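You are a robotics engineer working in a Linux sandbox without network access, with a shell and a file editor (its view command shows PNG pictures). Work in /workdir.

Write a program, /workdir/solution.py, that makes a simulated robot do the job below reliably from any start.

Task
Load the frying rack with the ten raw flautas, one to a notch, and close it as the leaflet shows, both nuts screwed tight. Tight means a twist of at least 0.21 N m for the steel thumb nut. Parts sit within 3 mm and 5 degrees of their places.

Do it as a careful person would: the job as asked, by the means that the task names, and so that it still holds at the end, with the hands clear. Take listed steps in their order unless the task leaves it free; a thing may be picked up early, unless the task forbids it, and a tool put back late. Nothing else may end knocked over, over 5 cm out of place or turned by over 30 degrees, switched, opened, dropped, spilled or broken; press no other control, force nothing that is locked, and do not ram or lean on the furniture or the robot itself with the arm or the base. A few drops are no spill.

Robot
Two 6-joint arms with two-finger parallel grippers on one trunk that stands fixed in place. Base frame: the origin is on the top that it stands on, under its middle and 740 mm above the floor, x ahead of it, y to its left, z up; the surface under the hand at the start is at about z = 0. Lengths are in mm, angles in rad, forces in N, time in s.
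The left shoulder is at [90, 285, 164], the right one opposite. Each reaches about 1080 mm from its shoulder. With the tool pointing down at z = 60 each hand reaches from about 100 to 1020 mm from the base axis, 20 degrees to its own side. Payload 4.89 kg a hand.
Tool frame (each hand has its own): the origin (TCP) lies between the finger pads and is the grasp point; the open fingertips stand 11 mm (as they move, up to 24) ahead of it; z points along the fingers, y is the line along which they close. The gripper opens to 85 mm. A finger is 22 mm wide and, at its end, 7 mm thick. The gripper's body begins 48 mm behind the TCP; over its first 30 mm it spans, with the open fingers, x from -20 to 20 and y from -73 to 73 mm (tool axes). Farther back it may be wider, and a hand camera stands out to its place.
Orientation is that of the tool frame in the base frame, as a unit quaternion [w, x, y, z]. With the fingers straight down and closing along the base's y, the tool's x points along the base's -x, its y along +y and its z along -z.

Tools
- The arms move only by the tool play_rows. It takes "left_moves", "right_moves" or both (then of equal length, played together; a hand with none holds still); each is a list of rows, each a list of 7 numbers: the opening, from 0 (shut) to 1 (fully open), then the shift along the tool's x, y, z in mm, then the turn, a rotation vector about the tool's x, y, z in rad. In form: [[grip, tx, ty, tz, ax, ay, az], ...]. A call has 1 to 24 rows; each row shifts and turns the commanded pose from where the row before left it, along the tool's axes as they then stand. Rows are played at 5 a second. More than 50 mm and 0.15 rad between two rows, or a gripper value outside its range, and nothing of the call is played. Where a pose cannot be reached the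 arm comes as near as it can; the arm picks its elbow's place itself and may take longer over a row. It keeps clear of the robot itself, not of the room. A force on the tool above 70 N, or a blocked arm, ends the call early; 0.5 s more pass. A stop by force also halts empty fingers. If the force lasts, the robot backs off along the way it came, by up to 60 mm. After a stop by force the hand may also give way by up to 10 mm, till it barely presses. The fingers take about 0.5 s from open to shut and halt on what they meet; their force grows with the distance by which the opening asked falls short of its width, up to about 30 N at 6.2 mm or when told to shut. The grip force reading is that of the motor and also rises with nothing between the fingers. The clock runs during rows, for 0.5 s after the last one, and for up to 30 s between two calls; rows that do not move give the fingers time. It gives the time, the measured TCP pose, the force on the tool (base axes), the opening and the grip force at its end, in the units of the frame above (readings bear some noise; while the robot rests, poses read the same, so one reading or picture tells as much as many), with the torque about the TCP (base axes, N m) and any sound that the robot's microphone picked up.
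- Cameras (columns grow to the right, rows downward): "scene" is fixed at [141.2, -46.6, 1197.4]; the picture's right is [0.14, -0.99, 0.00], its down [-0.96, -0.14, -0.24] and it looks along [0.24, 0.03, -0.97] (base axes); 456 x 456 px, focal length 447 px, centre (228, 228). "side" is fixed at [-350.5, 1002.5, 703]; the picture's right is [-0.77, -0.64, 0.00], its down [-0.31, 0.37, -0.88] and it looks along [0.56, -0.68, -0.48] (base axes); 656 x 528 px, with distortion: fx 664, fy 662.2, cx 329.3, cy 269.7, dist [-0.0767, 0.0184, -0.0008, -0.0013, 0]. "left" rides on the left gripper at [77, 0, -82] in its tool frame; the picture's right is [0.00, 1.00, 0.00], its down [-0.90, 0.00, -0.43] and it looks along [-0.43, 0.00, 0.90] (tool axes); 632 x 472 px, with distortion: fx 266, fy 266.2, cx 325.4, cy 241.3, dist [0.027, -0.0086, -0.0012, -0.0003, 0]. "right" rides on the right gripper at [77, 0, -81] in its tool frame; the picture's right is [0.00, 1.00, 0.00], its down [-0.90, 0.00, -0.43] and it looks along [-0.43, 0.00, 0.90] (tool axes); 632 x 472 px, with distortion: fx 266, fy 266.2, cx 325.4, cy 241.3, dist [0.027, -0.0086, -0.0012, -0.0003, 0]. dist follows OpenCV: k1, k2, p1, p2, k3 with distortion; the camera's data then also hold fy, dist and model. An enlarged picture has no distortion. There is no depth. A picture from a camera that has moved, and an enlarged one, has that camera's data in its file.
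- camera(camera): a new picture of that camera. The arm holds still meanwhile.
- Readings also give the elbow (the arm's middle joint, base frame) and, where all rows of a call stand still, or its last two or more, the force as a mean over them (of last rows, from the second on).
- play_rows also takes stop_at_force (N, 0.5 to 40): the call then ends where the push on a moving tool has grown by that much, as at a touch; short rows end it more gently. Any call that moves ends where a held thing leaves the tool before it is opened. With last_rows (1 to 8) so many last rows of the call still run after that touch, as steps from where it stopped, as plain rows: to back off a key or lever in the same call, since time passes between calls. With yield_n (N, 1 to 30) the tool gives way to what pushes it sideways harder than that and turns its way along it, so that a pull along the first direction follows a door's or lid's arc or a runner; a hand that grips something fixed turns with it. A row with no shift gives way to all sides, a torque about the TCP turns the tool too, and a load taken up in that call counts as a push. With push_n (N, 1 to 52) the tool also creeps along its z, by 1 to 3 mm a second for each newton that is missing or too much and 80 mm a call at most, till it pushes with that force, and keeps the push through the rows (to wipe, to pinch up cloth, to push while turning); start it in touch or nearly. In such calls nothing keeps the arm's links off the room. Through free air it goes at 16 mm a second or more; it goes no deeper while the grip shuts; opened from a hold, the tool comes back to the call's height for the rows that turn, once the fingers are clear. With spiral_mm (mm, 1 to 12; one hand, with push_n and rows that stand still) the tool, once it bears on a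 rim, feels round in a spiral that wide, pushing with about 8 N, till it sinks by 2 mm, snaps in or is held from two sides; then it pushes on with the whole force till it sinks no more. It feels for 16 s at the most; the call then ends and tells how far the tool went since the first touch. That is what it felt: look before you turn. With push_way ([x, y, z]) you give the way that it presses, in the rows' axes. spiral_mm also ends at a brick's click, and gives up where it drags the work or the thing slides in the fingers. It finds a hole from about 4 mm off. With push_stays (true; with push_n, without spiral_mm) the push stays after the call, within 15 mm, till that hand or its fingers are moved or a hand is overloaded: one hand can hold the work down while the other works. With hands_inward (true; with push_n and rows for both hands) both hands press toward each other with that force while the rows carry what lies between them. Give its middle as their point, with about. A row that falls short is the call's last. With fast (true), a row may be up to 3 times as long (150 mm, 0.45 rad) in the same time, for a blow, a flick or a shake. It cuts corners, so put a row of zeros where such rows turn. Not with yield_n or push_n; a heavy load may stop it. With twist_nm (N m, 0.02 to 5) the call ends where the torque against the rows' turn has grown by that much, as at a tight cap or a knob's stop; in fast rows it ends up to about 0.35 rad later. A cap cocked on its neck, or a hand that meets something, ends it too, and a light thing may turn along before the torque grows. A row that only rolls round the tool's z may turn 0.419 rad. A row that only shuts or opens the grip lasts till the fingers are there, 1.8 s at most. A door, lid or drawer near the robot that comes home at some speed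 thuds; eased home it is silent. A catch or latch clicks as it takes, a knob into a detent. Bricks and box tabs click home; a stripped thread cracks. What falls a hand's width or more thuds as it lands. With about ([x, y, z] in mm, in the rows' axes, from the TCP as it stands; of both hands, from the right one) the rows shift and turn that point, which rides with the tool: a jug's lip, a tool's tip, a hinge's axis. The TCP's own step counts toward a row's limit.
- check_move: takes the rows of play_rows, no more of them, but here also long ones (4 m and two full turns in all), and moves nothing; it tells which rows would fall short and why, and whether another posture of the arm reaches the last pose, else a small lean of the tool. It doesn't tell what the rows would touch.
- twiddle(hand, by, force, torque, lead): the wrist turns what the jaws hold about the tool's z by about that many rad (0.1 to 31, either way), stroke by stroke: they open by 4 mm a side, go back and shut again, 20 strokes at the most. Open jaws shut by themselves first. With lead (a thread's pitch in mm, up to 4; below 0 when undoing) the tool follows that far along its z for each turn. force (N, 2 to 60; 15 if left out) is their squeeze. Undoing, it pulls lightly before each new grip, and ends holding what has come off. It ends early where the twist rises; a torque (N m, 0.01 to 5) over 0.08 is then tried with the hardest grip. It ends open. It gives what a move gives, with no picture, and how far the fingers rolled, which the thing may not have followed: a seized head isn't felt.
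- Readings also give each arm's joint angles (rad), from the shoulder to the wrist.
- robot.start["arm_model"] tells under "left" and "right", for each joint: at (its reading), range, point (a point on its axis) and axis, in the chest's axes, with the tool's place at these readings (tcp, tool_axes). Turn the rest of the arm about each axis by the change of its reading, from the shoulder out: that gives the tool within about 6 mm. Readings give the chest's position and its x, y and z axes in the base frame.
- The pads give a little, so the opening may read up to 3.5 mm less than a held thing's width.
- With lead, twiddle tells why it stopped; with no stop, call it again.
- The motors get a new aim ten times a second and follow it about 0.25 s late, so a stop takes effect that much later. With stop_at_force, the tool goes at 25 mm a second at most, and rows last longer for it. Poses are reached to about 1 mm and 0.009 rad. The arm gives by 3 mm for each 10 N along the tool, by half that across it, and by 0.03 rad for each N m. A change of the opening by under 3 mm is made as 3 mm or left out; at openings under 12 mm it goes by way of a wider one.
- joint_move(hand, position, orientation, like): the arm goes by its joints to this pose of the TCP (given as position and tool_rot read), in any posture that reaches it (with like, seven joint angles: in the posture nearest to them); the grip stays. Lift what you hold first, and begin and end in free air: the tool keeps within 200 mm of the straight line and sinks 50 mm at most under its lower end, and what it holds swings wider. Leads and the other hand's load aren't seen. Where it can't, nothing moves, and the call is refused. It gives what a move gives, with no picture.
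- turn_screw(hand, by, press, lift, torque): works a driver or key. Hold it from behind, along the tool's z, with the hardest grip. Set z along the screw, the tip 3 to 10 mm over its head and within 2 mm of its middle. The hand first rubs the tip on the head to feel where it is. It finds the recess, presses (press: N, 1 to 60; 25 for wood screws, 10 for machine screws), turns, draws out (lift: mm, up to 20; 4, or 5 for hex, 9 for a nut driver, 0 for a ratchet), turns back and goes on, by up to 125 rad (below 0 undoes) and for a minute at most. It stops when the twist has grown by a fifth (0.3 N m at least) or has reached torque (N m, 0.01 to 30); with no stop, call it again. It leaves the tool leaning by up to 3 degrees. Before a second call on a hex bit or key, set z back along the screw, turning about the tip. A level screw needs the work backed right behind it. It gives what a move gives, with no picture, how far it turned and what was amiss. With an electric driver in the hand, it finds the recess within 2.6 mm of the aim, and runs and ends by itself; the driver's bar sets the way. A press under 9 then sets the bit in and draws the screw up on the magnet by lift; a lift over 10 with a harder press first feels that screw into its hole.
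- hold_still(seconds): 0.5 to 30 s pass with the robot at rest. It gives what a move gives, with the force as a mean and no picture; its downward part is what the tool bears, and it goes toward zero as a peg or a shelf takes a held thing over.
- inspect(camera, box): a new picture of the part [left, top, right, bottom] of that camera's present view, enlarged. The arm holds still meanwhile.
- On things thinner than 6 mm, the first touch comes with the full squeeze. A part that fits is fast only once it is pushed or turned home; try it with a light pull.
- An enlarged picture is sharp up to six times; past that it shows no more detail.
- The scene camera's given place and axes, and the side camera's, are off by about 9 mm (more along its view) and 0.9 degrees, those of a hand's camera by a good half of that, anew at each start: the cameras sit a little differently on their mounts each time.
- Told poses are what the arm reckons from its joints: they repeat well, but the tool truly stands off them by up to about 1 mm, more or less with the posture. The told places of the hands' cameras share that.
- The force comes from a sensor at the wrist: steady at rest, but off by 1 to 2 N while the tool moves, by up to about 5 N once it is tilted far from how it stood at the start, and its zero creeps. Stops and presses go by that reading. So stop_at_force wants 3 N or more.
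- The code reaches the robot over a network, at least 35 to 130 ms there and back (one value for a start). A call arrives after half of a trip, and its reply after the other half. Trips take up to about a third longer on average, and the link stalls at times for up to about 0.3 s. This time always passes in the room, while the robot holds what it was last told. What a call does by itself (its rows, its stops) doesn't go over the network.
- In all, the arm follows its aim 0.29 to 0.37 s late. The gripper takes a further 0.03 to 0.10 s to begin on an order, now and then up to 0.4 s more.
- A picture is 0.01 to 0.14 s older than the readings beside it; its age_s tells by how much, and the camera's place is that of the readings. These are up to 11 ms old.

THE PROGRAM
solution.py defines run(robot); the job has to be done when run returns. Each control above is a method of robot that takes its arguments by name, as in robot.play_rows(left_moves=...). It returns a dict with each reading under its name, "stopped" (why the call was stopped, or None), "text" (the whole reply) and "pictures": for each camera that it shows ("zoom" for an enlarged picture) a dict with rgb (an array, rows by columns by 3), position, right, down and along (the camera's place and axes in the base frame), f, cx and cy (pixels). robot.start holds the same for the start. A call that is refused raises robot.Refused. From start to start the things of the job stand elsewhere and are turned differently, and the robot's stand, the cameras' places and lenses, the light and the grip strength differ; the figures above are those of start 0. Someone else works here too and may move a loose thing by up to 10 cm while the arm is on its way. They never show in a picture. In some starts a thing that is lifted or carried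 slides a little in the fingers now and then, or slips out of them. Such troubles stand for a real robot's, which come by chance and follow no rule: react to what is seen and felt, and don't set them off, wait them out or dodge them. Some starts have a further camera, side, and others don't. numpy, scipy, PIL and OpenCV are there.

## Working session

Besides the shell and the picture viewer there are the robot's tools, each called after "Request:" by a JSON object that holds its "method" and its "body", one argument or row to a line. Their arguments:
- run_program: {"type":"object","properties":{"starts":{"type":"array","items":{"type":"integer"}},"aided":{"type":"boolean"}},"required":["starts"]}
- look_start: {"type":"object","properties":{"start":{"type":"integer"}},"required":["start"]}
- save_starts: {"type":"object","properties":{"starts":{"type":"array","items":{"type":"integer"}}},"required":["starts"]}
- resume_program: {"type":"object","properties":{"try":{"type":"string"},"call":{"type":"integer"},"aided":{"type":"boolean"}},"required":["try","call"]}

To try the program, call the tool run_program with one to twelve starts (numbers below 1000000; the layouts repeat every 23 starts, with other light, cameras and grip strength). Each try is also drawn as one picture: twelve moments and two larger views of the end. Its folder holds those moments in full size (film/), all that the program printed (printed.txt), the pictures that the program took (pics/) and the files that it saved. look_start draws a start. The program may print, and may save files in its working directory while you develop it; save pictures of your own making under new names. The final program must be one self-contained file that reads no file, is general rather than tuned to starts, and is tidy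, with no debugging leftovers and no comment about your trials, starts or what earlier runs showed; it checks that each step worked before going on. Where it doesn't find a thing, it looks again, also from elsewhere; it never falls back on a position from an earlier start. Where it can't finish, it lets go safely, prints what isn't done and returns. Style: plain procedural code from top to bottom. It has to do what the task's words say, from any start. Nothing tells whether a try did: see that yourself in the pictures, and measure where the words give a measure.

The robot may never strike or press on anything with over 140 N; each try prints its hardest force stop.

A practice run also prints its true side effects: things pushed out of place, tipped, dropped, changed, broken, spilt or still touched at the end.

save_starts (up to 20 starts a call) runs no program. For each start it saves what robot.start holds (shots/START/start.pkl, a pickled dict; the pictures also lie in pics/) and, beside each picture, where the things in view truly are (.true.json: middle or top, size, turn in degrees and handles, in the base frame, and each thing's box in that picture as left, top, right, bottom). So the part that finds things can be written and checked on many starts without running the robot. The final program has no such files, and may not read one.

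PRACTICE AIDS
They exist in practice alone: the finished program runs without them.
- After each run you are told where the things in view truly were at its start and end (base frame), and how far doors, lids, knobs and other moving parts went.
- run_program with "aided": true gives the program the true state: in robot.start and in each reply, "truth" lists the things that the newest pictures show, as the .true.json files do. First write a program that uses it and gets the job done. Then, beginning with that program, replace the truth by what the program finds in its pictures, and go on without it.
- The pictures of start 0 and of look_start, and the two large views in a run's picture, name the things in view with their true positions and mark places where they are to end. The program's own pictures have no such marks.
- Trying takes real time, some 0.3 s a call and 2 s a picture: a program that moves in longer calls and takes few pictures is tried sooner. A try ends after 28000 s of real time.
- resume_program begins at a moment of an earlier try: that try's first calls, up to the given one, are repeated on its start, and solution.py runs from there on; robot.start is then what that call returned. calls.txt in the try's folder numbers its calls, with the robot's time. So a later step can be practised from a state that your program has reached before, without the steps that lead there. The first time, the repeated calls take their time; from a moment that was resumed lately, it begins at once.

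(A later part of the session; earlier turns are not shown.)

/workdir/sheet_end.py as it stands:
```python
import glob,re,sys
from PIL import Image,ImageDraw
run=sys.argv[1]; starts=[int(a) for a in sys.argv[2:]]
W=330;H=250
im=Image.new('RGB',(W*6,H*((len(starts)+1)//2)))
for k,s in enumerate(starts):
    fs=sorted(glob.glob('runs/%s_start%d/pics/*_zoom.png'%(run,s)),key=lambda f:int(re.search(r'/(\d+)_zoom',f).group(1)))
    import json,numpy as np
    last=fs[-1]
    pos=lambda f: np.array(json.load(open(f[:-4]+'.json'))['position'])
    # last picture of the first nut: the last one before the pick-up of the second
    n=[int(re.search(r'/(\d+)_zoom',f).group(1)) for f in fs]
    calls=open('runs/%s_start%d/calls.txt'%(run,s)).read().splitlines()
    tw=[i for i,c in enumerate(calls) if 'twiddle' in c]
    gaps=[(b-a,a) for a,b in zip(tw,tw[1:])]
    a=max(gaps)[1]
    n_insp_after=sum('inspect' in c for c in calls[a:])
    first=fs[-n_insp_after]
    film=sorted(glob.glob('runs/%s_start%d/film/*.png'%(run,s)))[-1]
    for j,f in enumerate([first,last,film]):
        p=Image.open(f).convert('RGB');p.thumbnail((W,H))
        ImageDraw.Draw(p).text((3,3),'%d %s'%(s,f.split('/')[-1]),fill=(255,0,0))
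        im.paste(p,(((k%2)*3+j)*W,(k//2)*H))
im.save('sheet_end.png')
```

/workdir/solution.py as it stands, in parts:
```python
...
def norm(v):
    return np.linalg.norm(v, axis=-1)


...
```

```bash
cd /workdir; ls runs/065_start271 | head; cmp solution.py clean_v2.py && echo same; cat > meas.py <<'E'
import numpy as np
# true end places as told by the run: rack (x, y, yaw), flautas, spacers, others
D={
267:((372,152,5),[(291,145,26),(452,159,26),(412,155,26),(372,153,26),(331,151,26),(412,156,64),(453,159,64),(292,147,64),(331,150,64),(373,153,64)],[(493,163),(250,142),(250,142),(493,162)]),
268:((348,20,15),[(427,41,64),(271,-1,26),(348,20,26),(387,30,26),(308,9,26),(348,20,64),(388,30,64),(310,9,64),(269,-1,64),(426,41,26)],[(466,52),(230,-12)]),
269:((382,-25,-95),[(376,-108,26),(385,16,26),(383,-24,26),(376,-106,64),(379,-65,64),(380,-65,26),(382,-24,64),(389,57,64),(385,17,64),(391,55,26)],[(393,97),(371,-146),(392,97),(372,-147)]),
270:((314,28,165),[(392,7,26),(392,7,64),(354,18,64),(314,28,26),(353,18,26),(275,39,64),(236,48,64),(315,29,64),(236,48,26),(274,38,26)],[(195,58),(431,-3),(432,-4),(195,59)]),
271:((392,67,-94),[(388,27,64),(398,148,64),(392,67,26),(395,107,26),(383,-13,26),(389,27,26),(394,108,64),(391,68,64),(385,-13,64),(398,148,26)],[(382,-54),(401,189),(401,189),(383,-55)]),
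272:((331,81,-121),[(310,46,26),(289,12,26),(331,82,26),(352,116,26),(373,150,26),(352,116,64),(371,151,64),(331,81,64),(310,46,64),(289,11,64)],[(394,186),(268,-23),(394,186),(268,-24)]),
273:((304,137,4),[(223,132,26),(345,139,26),(387,141,26),(263,134,26),(304,137,26),(344,139,64),(386,142,64),(264,134,64),(304,138,64),(223,131,64)],[(182,129),(426,144),(182,129)]),
274:((347,22,-162),[(271,-2,26),(310,11,26),(348,23,26),(386,34,26),(425,47,26),(269,0,64),(387,36,64),(426,48,64),(307,10,64),(349,23,64)],[(231,-14),(230,-14),(464,59),(463,59)]),
275:((337,85,116),[(372,12,26),(354,48,26),(320,121,26),(302,157,26),(337,83,26),(320,120,64),(301,156,64),(372,11,64),(354,48,64),(338,85,64)],[(391,-25),(390,-25)]),
276:((320,-20,121),[(361,-90,26),(341,-54,26),(299,15,26),(278,50,26),(320,-20,26),(363,-89,64),(341,-55,64),(321,-20,64),(278,49,64),(299,16,64)],[(257,85),(384,-125),(256,84),(384,-125)]),
277:((327,-8,-174),[(246,-16,26),(286,-12,26),(408,0,26),(247,-17,64),(287,-11,64),(327,-8,26),(369,-4,26),(328,-7,64),(409,1,64),(369,-2,64)],[(205,-20),(205,-21),(447,4),(448,4)]),
278:((383,93,-86),[(386,53,26),(390,13,26),(379,133,26),(376,174,26),(382,94,26),(383,94,64),(376,175,64),(379,134,64),(386,53,64),(389,12,64)],[(373,215),(392,-28),(392,-29)])}
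for s,((x,y,a),F,P) in D.items():
    a=np.radians(a); c=np.array([x,y.__float__()]); u=np.array([np.cos(a),np.sin(a)])
    P=np.array(P)-c; v=(P*np.sign(P@u)[:,None]).mean(0); u=v/np.linalg.norm(v); w=np.array([-u[1],u[0]])
    F=np.array(F,float); al=(F[:,:2]-c)@u; ac=(F[:,:2]-c)@w; k=np.round(al/40.5); e=np.hypot(al-40.5*k,ac)
    i=e.argmax(); print(s,'notches filled',len({(n,z) for n,z in zip(k,F[:,2])}),'worst %.1f mm (along rack %.1f, across %.1f)'%(e[i],(al-40.5*k)[i],ac[i]))
E
python3 meas.py; python3 sheet_end.py 065 267 268 269 270 271 272 273 274 275 276 277 278; for s in 267 268 269 270 271 272 273 274 275 276 277 278; do echo $s slips $(grep -c "left the fingers" runs/065_start$s/printed.txt) twiddles $(grep -c twiddle runs/065_start$s/calls.txt); done
```

```text
calls.txt
film
film.png
pics
printed.txt
solution.py
same
267 notches filled 10 worst 2.5 mm (along rack -0.4, across 2.5)
268 notches filled 10 worst 1.2 mm (along rack 1.2, across -0.1)
269 notches filled 10 worst 2.5 mm (along rack 2.2, across 1.2)
270 notches filled 10 worst 1.4 mm (along rack -0.7, across -1.2)
271 notches filled 10 worst 3.0 mm (along rack -0.5, across -2.9)
272 notches filled 10 worst 1.8 mm (along rack 0.4, across -1.8)
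273 notches filled 10 worst 2.4 mm (along rack 2.1, across -1.2)
274 notches filled 10 worst 2.5 mm (along rack -2.2, across -1.2)
275 notches filled 10 worst 2.0 mm (along rack -1.8, across 0.9)
276 notches filled 10 worst 1.4 mm (along rack 1.2, across -0.8)
277 notches filled 10 worst 2.6 mm (along rack -1.9, across -1.7)
278 notches filled 10 worst 1.5 mm (along rack -1.3, across -0.7)
267 slips 1 twiddles 6
268 slips 0 twiddles 6
269 slips 3 twiddles 5
270 slips 0 twiddles 6
271 slips 3 twiddles 6
272 slips 0 twiddles 6
273 slips 2 twiddles 6
274 slips 0 twiddles 6
275 slips 1 twiddles 4
276 slips 3 twiddles 5
277 slips 0 twiddles 6
278 slips 0 twiddles 4
```

View /workdir/sheet_end.png

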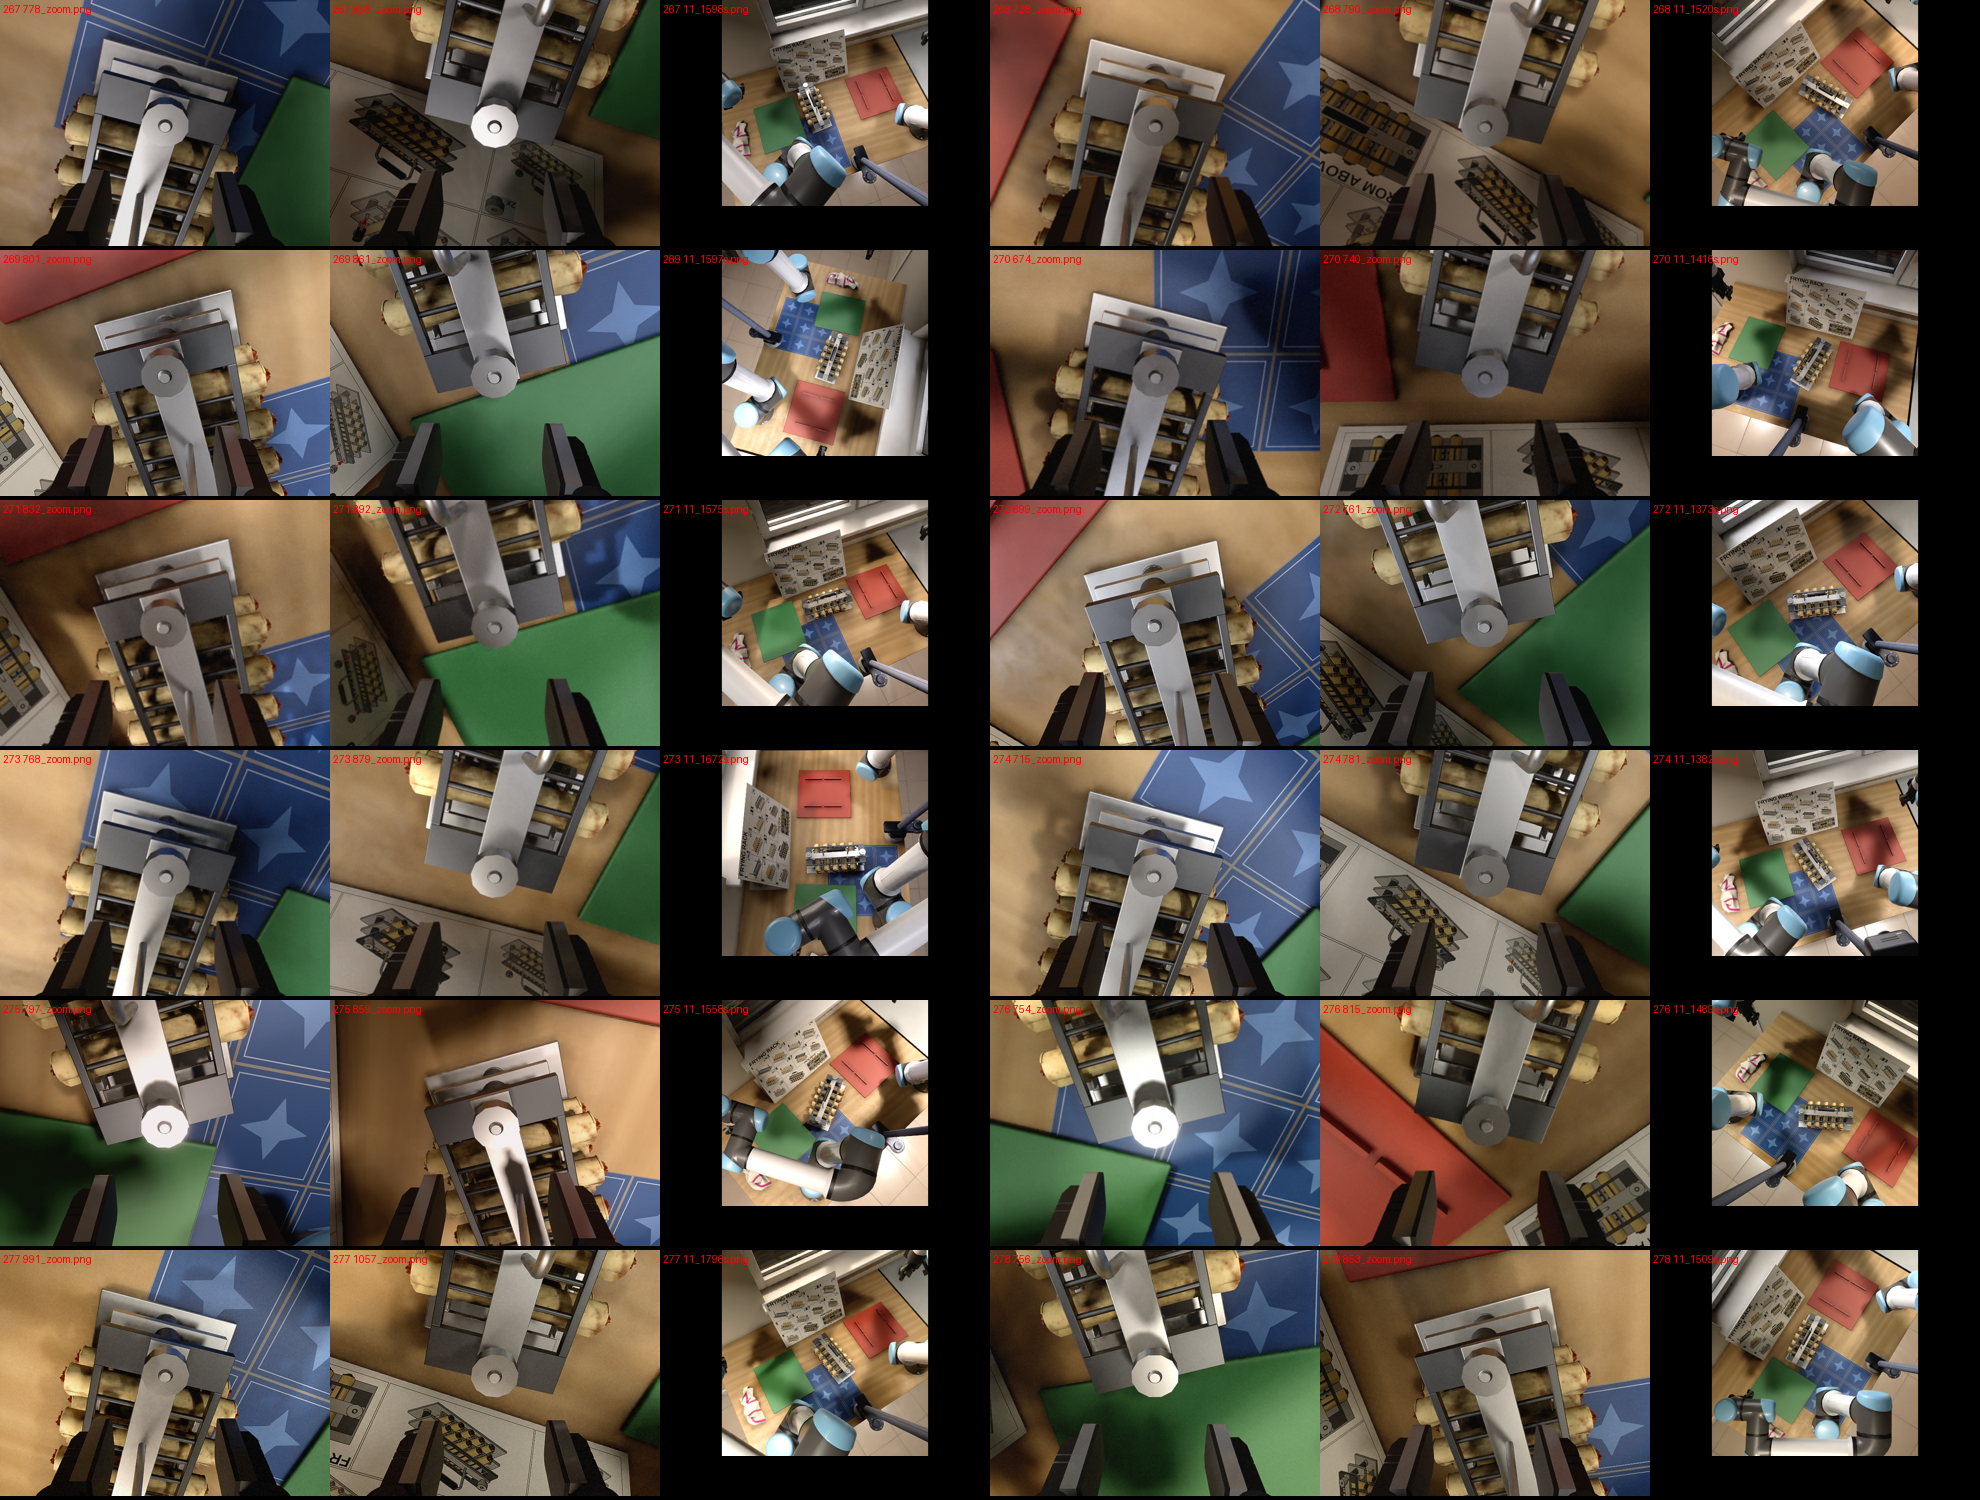

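View /workdir/runs/065_start271/film.png

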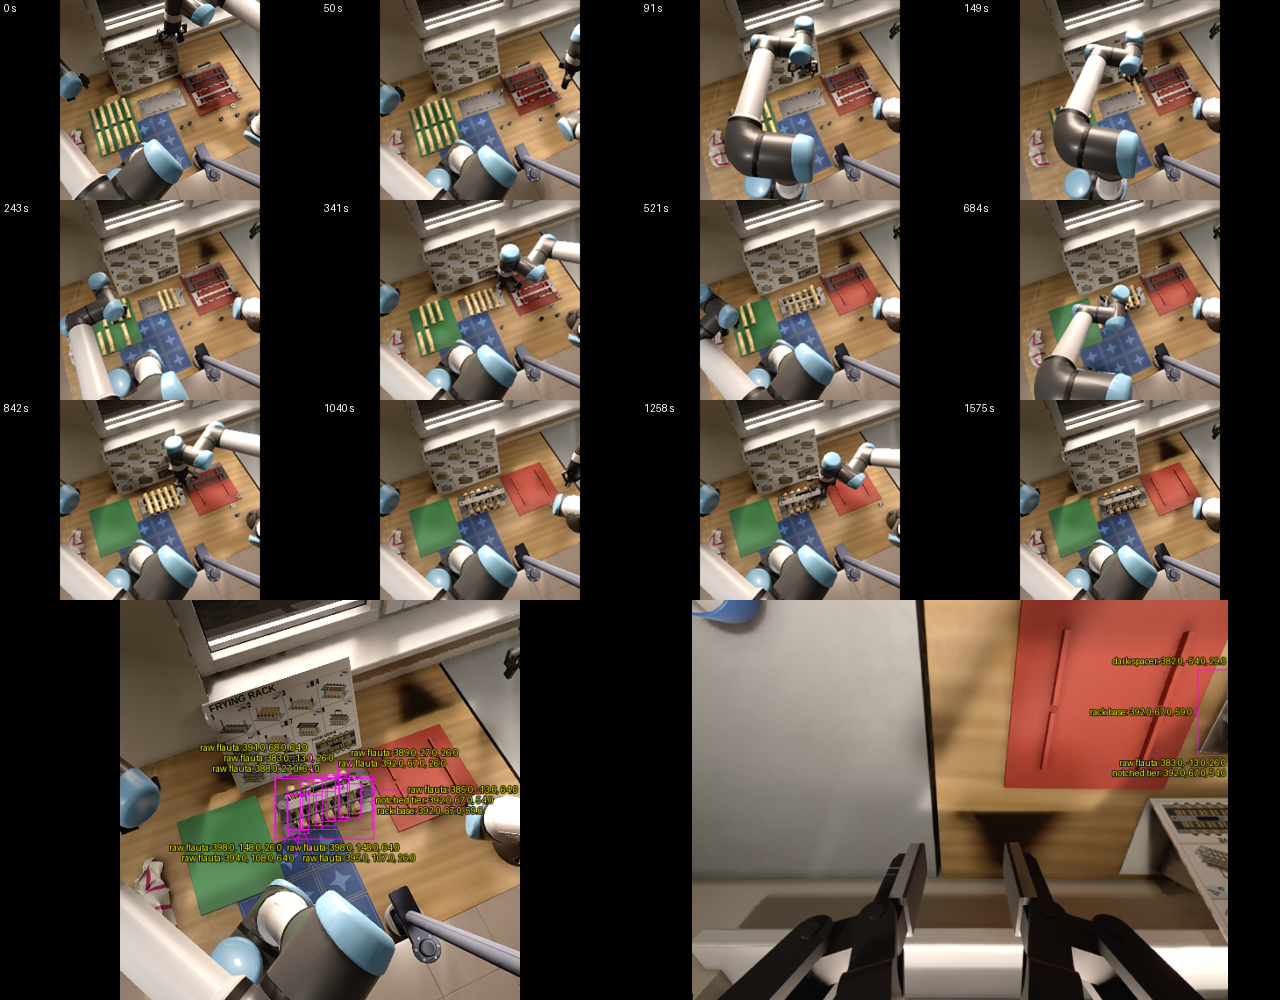

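```bash
cd /workdir; cat >> meas.py <<'E'
AL=[];AC=[]
for s,((x,y,a),F,P) in D.items():
    a=np.radians(a); c=np.array([x,y],float); u=np.array([np.cos(a),np.sin(a)])
    P=np.array(P)-c; v=(P*np.sign(P@u)[:,None]).mean(0); u=v/np.linalg.norm(v); w=np.array([-u[1],u[0]])
    if w[0]<0: w=-w
    F=np.array(F,float); al=(F[:,:2]-c)@u; ac=(F[:,:2]-c)@w; k=np.round(al/40.5)
    o=np.lexsort((F[:,1],F[:,2])); print(s,'lengthwise',ac[o].round(1),' sideways',(al-40.5*k)[o].round(1))
    AL+=list(al-40.5*k);AC+=list(ac)
print('std lengthwise %.2f sideways %.2f'%(np.std(AC),np.std(AL)))
E
python3 meas.py | tail -13; cat > sitstat.py <<'E'
import glob,re,numpy as np
V=[];first=[]
for f in sorted(glob.glob('runs/04[2-7]_start*/log.txt')):
    for m in re.finditer(r'\[(\d+) t.*sits -> (\w+) flauta L([\d.]+) \[([^]]*)\]',open(f).read()):
        v=np.array(m.group(4).split(),float); V.append([*v,float(m.group(3))])
        if abs(v[0])>1.6 and float(m.group(3))>0.4: print(f[5:-8],m.group(1),m.group(2),m.group(3),v)
V=np.array(V); V=V[V[:,3]>0.4]; print(len(V),'abs lengthwise percentiles 50/90/97/99',np.percentile(abs(V[:,0]),[50,90,97,99]).round(2),'sideways',np.percentile(abs(V[:,1]),[50,90,97,99]).round(2))
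E
python3 sitstat.py | tail -70
```

```text
267 lengthwise [ 0.2 -2.5 -1.   0.4 -0.3 -1.7 -1.5 -0.9 -0.6 -0.2]  sideways [-0.3 -0.4  0.1 -0.4 -0.7  0.9 -0.5  1.1 -0.3  0.3]
268 lengthwise [ 0.1  0.1  0.   0.6  0.1 -0.4  0.7  0.   0.8  0.4]  sideways [ 1.2 -1.   0.  -0.2 -0.2 -0.7  0.9  0.   0.7  0.7]
269 lengthwise [ 1.2  1.4  0.9 -0.5  2.1  1.   0.4 -0.1 -0.6 -0.1]  sideways [ 2.2 -0.5 -1.1 -0.6  0.5  0.2 -0.4 -1.  -1.6 -1.3]
270 lengthwise [-0.5  0.2  0.  -0.5 -0.4 -0.5  0.5  1.2  0.8 -0.4]  sideways [ 0.2  0.2  0.   0.7 -0.5  0.2 -0.7 -0.7  0.  -0.5]
271 lengthwise [-2.9  0.   0.  -0.  -0.2 -0.9 -1.  -1.1 -1.1 -0.2]  sideways [-0.5 -0.4  0.   0.4 -0.2 -0.7 -0.3 -0.9 -0.5 -0.2]
272 lengthwise [-0.4  0.  -0.5 -0.   0.4  0.1  0.   0.  -0.  -1.8]  sideways [-0.2  0.3 -0.9 -0.3  0.2  0.6  0.3  0.  -0.3  0.4]
273 lengthwise [-0.1  0.4  0.   0.6  1.2  0.9  0.5 -1.   0.5  0.2]  sideways [-0.2 -0.6  0.   0.5  2.1 -0.2  0.4  0.1 -0.5  1.2]
274 lengthwise [ 0.2 -0.6 -0.7  0.2 -0.5 -2.3 -0.5 -0.4 -1.4 -1.2]  sideways [-1.3 -1.9 -1.3 -0.3 -0.9  0.   1.3 -2.2 -1.9 -2.2]
275 lengthwise [-0.5 -0.9 -0.9  0.5  0.  -0.9 -0.9  0.9  0.  -1.3]  sideways [ 0.  -0.2 -1.8 -0.7 -0.9 -0.9 -0.2 -0.4 -1.6 -1.4]
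276 lengthwise [-1.4  0.3  0.   0.3  0.5  0.9 -0.3  0.9  0.8 -0. ]  sideways [-0.1  0.5  0.   0.3  0.6 -0.3 -0.3 -0.5  1.2 -0.2]
277 lengthwise [-0.2 -0.1  0.   0.2  0.2  0.9 -1.  -0.9 -1.7 -0.7]  sideways [ 0.4  0.7  0.  -1.7 -0.4 -0.5 -0.4 -1.1 -1.9 -1.5]
278 lengthwise [ 0.9 -0.1 -0.9 -0.9 -0.8 -0.2 -0.1  0.1 -0.9 -0.7]  sideways [-0.7 -0.4 -1.1  0.3 -0.3  0.2 -0.4 -1.  -0.7 -1.3]
std lengthwise 0.81 sideways 0.80
042_start227 293 True 0.75 [ 2.3  -0.52 -0.3 ]
042_start227 522 True 0.80 [-1.64 -1.12 -0.11]
044_start232 230 True 0.78 [-2.01  0.5  -0.96]
047_start248 454 True 0.62 [ 1.63 -0.03 -0.68]
047_start250 492 True 0.75 [-1.69  0.26 -0.94]
1005 abs lengthwise percentiles 50/90/97/99 [0.4  0.89 1.19 1.4 ] sideways [0.68 1.47 1.84 2.05]
```

```bash
cd /workdir && cmp solution.py clean_v2.py && echo same && wc -l solution.py && grep -n "def sits" -A40 solution.py
```

```text
same
1864 solution.py
1679:def sits(part, seen):
1680-    """Whether a part is seen where it counts as seated. Notches and posts leave it play in one direction at most."""
1681-    error = abs(inverse(part["frame"]) @ seen["frame"])
1682-    (along, across, up), tilt = error[:3, 3], error[2, 0] * (part["kind"] in PLATES)
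1683-    return (seen["likeness"] > least_likeness(part["kind"]) - 0.2 and along < 1.8 + 0.6 * part["placings"]
1684-            and across < 5 and up < 3.5 and tilt < 0.025)
1685-
1686-
1687-def twiddle(by, twist):
1688-    """Turns the nut between the fingers by so many rad, or till it is tight. Gives whether the twist got there."""
1689-    reply = call("twiddle", hand=S["hand"], by=by, force=15, torque=twist, lead=np.copysign(PITCH_OF_THREAD, by))
1690-    S["opening"][S["hand"]], S["aim"][S["hand"]] = float(reading("width")), tool()
1691-    return "torque" in (reply["stopped"] or "")
1692-
1693-
1694-def screw_on(nut):
1695-    """Gives the nut that was last put on a post some turns. It is tight once the twist is reached on its seat."""
1696-    if "rise" in nut:
1697-        over = over_seat(nut, nut["seat"], 70)
1698-        if norm(tool()[:3, 3] - over[:3, 3]) > 15:
1699-            travel(over)
1700-        set_opening(WIDTH["nut"] + SPARE["nut"])
1701-        picture = shoot(part_skin(nut), 60)
1702-        follow_rack(picture, 1.0, True)
1703-        lifted = dict(nut, frame=shift(z=nut["rise"]) @ nut["frame"])
1704-        seen = fit(lifted, [picture], [0.7, 0.7, 2.5, 0, 0, 0], others=solids_but(nut))
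1705-        if seen["likeness"] < 0.35:
1706-            forget(nut)
1707-            raise Setback("the nut isn't on its post")
1708-        nut["rise"] = place_of(seen)[2] - place_of(nut)[2]
1709-        if nut["stopped"] and nut["rise"] < 2.5:
1710-            nut["tight"] = True
1711-            return
1712-        grip = seen["frame"] @ inverse(nut["in hand"])
1713-        move(shift(z=25) @ grip)
1714-        if feel(grip, 4, step=3.5):
1715-            raise Setback("the fingers met something beside the nut")
1716-        if nut["stopped"]:
1717-            twiddle(-6, TWIST)
1718-    nut.update(rise=nut.get("rise", THREAD_START), stopped=False, rounds=nut.get("rounds", 0) + 1)
1719-    before = tool()[2, 3]
```

```bash
cd /workdir && ls && ls src && cat meas.py | head -80
```

```text
backs.py
bird.py
br.sh
build.py
cal1.py
cg.py
clean_v1.py
clean_v2.py
dev.py
ed.py
hooks.py
lg.sh
loops.py
meas.py
mont.py
n266.py
n266b.py
n266c.py
nutset.py
nutway.py
nutway.txt
nutway2.py
nutway2.txt
o.png
ortho.py
pics
res.py
resm.py
runs
sd.py
sd2.py
sheet1.py
sheet266.png
sheet266.py
sheet_end.png
sheet_end.py
shots
show.py
sitstat.py
solution.py
src
src_old1
src_old10
src_old11
src_old12
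src_old13
src_old2
src_old3
src_old4
src_old5
src_old6
src_old7
src_old8
src_old9
start0
stress.py
surv.py
truth.py
v
xlib.py
a_geo.py
b_shapes.py
c_arms.py
d_vision.py
e_find.py
f_job.py
import numpy as np
# true end places as told by the run: rack (x, y, yaw), flautas, spacers, others
D={
267:((372,152,5),[(291,145,26),(452,159,26),(412,155,26),(372,153,26),(331,151,26),(412,156,64),(453,159,64),(292,147,64),(331,150,64),(373,153,64)],[(493,163),(250,142),(250,142),(493,162)]),
268:((348,20,15),[(427,41,64),(271,-1,26),(348,20,26),(387,30,26),(308,9,26),(348,20,64),(388,30,64),(310,9,64),(269,-1,64),(426,41,26)],[(466,52),(230,-12)]),
269:((382,-25,-95),[(376,-108,26),(385,16,26),(383,-24,26),(376,-106,64),(379,-65,64),(380,-65,26),(382,-24,64),(389,57,64),(385,17,64),(391,55,26)],[(393,97),(371,-146),(392,97),(372,-147)]),
270:((314,28,165),[(392,7,26),(392,7,64),(354,18,64),(314,28,26),(353,18,26),(275,39,64),(236,48,64),(315,29,64),(236,48,26),(274,38,26)],[(195,58),(431,-3),(432,-4),(195,59)]),
271:((392,67,-94),[(388,27,64),(398,148,64),(392,67,26),(395,107,26),(383,-13,26),(389,27,26),(394,108,64),(391,68,64),(385,-13,64),(398,148,26)],[(382,-54),(401,189),(401,189),(383,-55)]),
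272:((331,81,-121),[(310,46,26),(289,12,26),(331,82,26),(352,116,26),(373,150,26),(352,116,64),(371,151,64),(331,81,64),(310,46,64),(289,11,64)],[(394,186),(268,-23),(394,186),(268,-24)]),
273:((304,137,4),[(223,132,26),(345,139,26),(387,141,26),(263,134,26),(304,137,26),(344,139,64),(386,142,64),(264,134,64),(304,138,64),(223,131,64)],[(182,129),(426,144),(182,129)]),
274:((347,22,-162),[(271,-2,26),(310,11,26),(348,23,26),(386,34,26),(425,47,26),(269,0,64),(387,36,64),(426,48,64),(307,10,64),(349,23,64)],[(231,-14),(230,-14),(464,59),(463,59)]),
275:((337,85,116),[(372,12,26),(354,48,26),(320,121,26),(302,157,26),(337,83,26),(320,120,64),(301,156,64),(372,11,64),(354,48,64),(338,85,64)],[(391,-25),(390,-25)]),
276:((320,-20,121),[(361,-90,26),(341,-54,26),(299,15,26),(278,50,26),(320,-20,26),(363,-89,64),(341,-55,64),(321,-20,64),(278,49,64),(299,16,64)],[(257,85),(384,-125),(256,84),(384,-125)]),
277:((327,-8,-174),[(246,-16,26),(286,-12,26),(408,0,26),(247,-17,64),(287,-11,64),(327,-8,26),(369,-4,26),(328,-7,64),(409,1,64),(369,-2,64)],[(205,-20),(205,-21),(447,4),(448,4)]),
278:((383,93,-86),[(386,53,26),(390,13,26),(379,133,26),(376,174,26),(382,94,26),(383,94,64),(376,175,64),(379,134,64),(386,53,64),(389,12,64)],[(373,215),(392,-28),(392,-29)])}
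for s,((x,y,a),F,P) in D.items():
    a=np.radians(a); c=np.array([x,y.__float__()]); u=np.array([np.cos(a),np.sin(a)])
    P=np.array(P)-c; v=(P*np.sign(P@u)[:,None]).mean(0); u=v/np.linalg.norm(v); w=np.array([-u[1],u[0]])
    F=np.array(F,float); al=(F[:,:2]-c)@u; ac=(F[:,:2]-c)@w; k=np.round(al/40.5); e=np.hypot(al-40.5*k,ac)
    i=e.argmax(); print(s,'notches filled',len({(n,z) for n,z in zip(k,F[:,2])}),'worst %.1f mm (along rack %.1f, across %.1f)'%(e[i],(al-40.5*k)[i],ac[i]))
AL=[];AC=[]
for s,((x,y,a),F,P) in D.items():
    a=np.radians(a); c=np.array([x,y],float); u=np.array([np.cos(a),np.sin(a)])
    P=np.array(P)-c; v=(P*np.sign(P@u)[:,None]).mean(0); u=v/np.linalg.norm(v); w=np.array([-u[1],u[0]])
    if w[0]<0: w=-w
    F=np.array(F,float); al=(F[:,:2]-c)@u; ac=(F[:,:2]-c)@w; k=np.round(al/40.5)
    o=np.lexsort((F[:,1],F[:,2])); print(s,'lengthwise',ac[o].round(1),' sideways',(al-40.5*k)[o].round(1))
    AL+=list(al-40.5*k);AC+=list(ac)
print('std lengthwise %.2f sideways %.2f'%(np.std(AC),np.std(AL)))
```

```bash
cd /workdir && ls runs | tail -15; ls runs/* -d | tail -3; d=$(ls -d runs/*065*271* 2>/dev/null || ls -d runs/065/*271* 2>/dev/null); echo $d; ls $d | head -30; cat $d/printed.txt
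```

```text
062_start231
063_start266
064_start266
065_start267
065_start268
065_start269
065_start270
065_start271
065_start272
065_start273
065_start274
065_start275
065_start276
065_start277
065_start278
runs/065_start276
runs/065_start277
runs/065_start278
runs/065_start271
calls.txt
film
film.png
pics
printed.txt
solution.py
Trying again: the flauta left the fingers
Trying again: the fingers met something beside the flauta
Trying again: the fingers met something beside the flauta
Trying again: the flauta left the fingers
Trying again: the rack isn't where it was
Trying again: the nut left the fingers
The rack is loaded and closed, and both nuts are tight.
```

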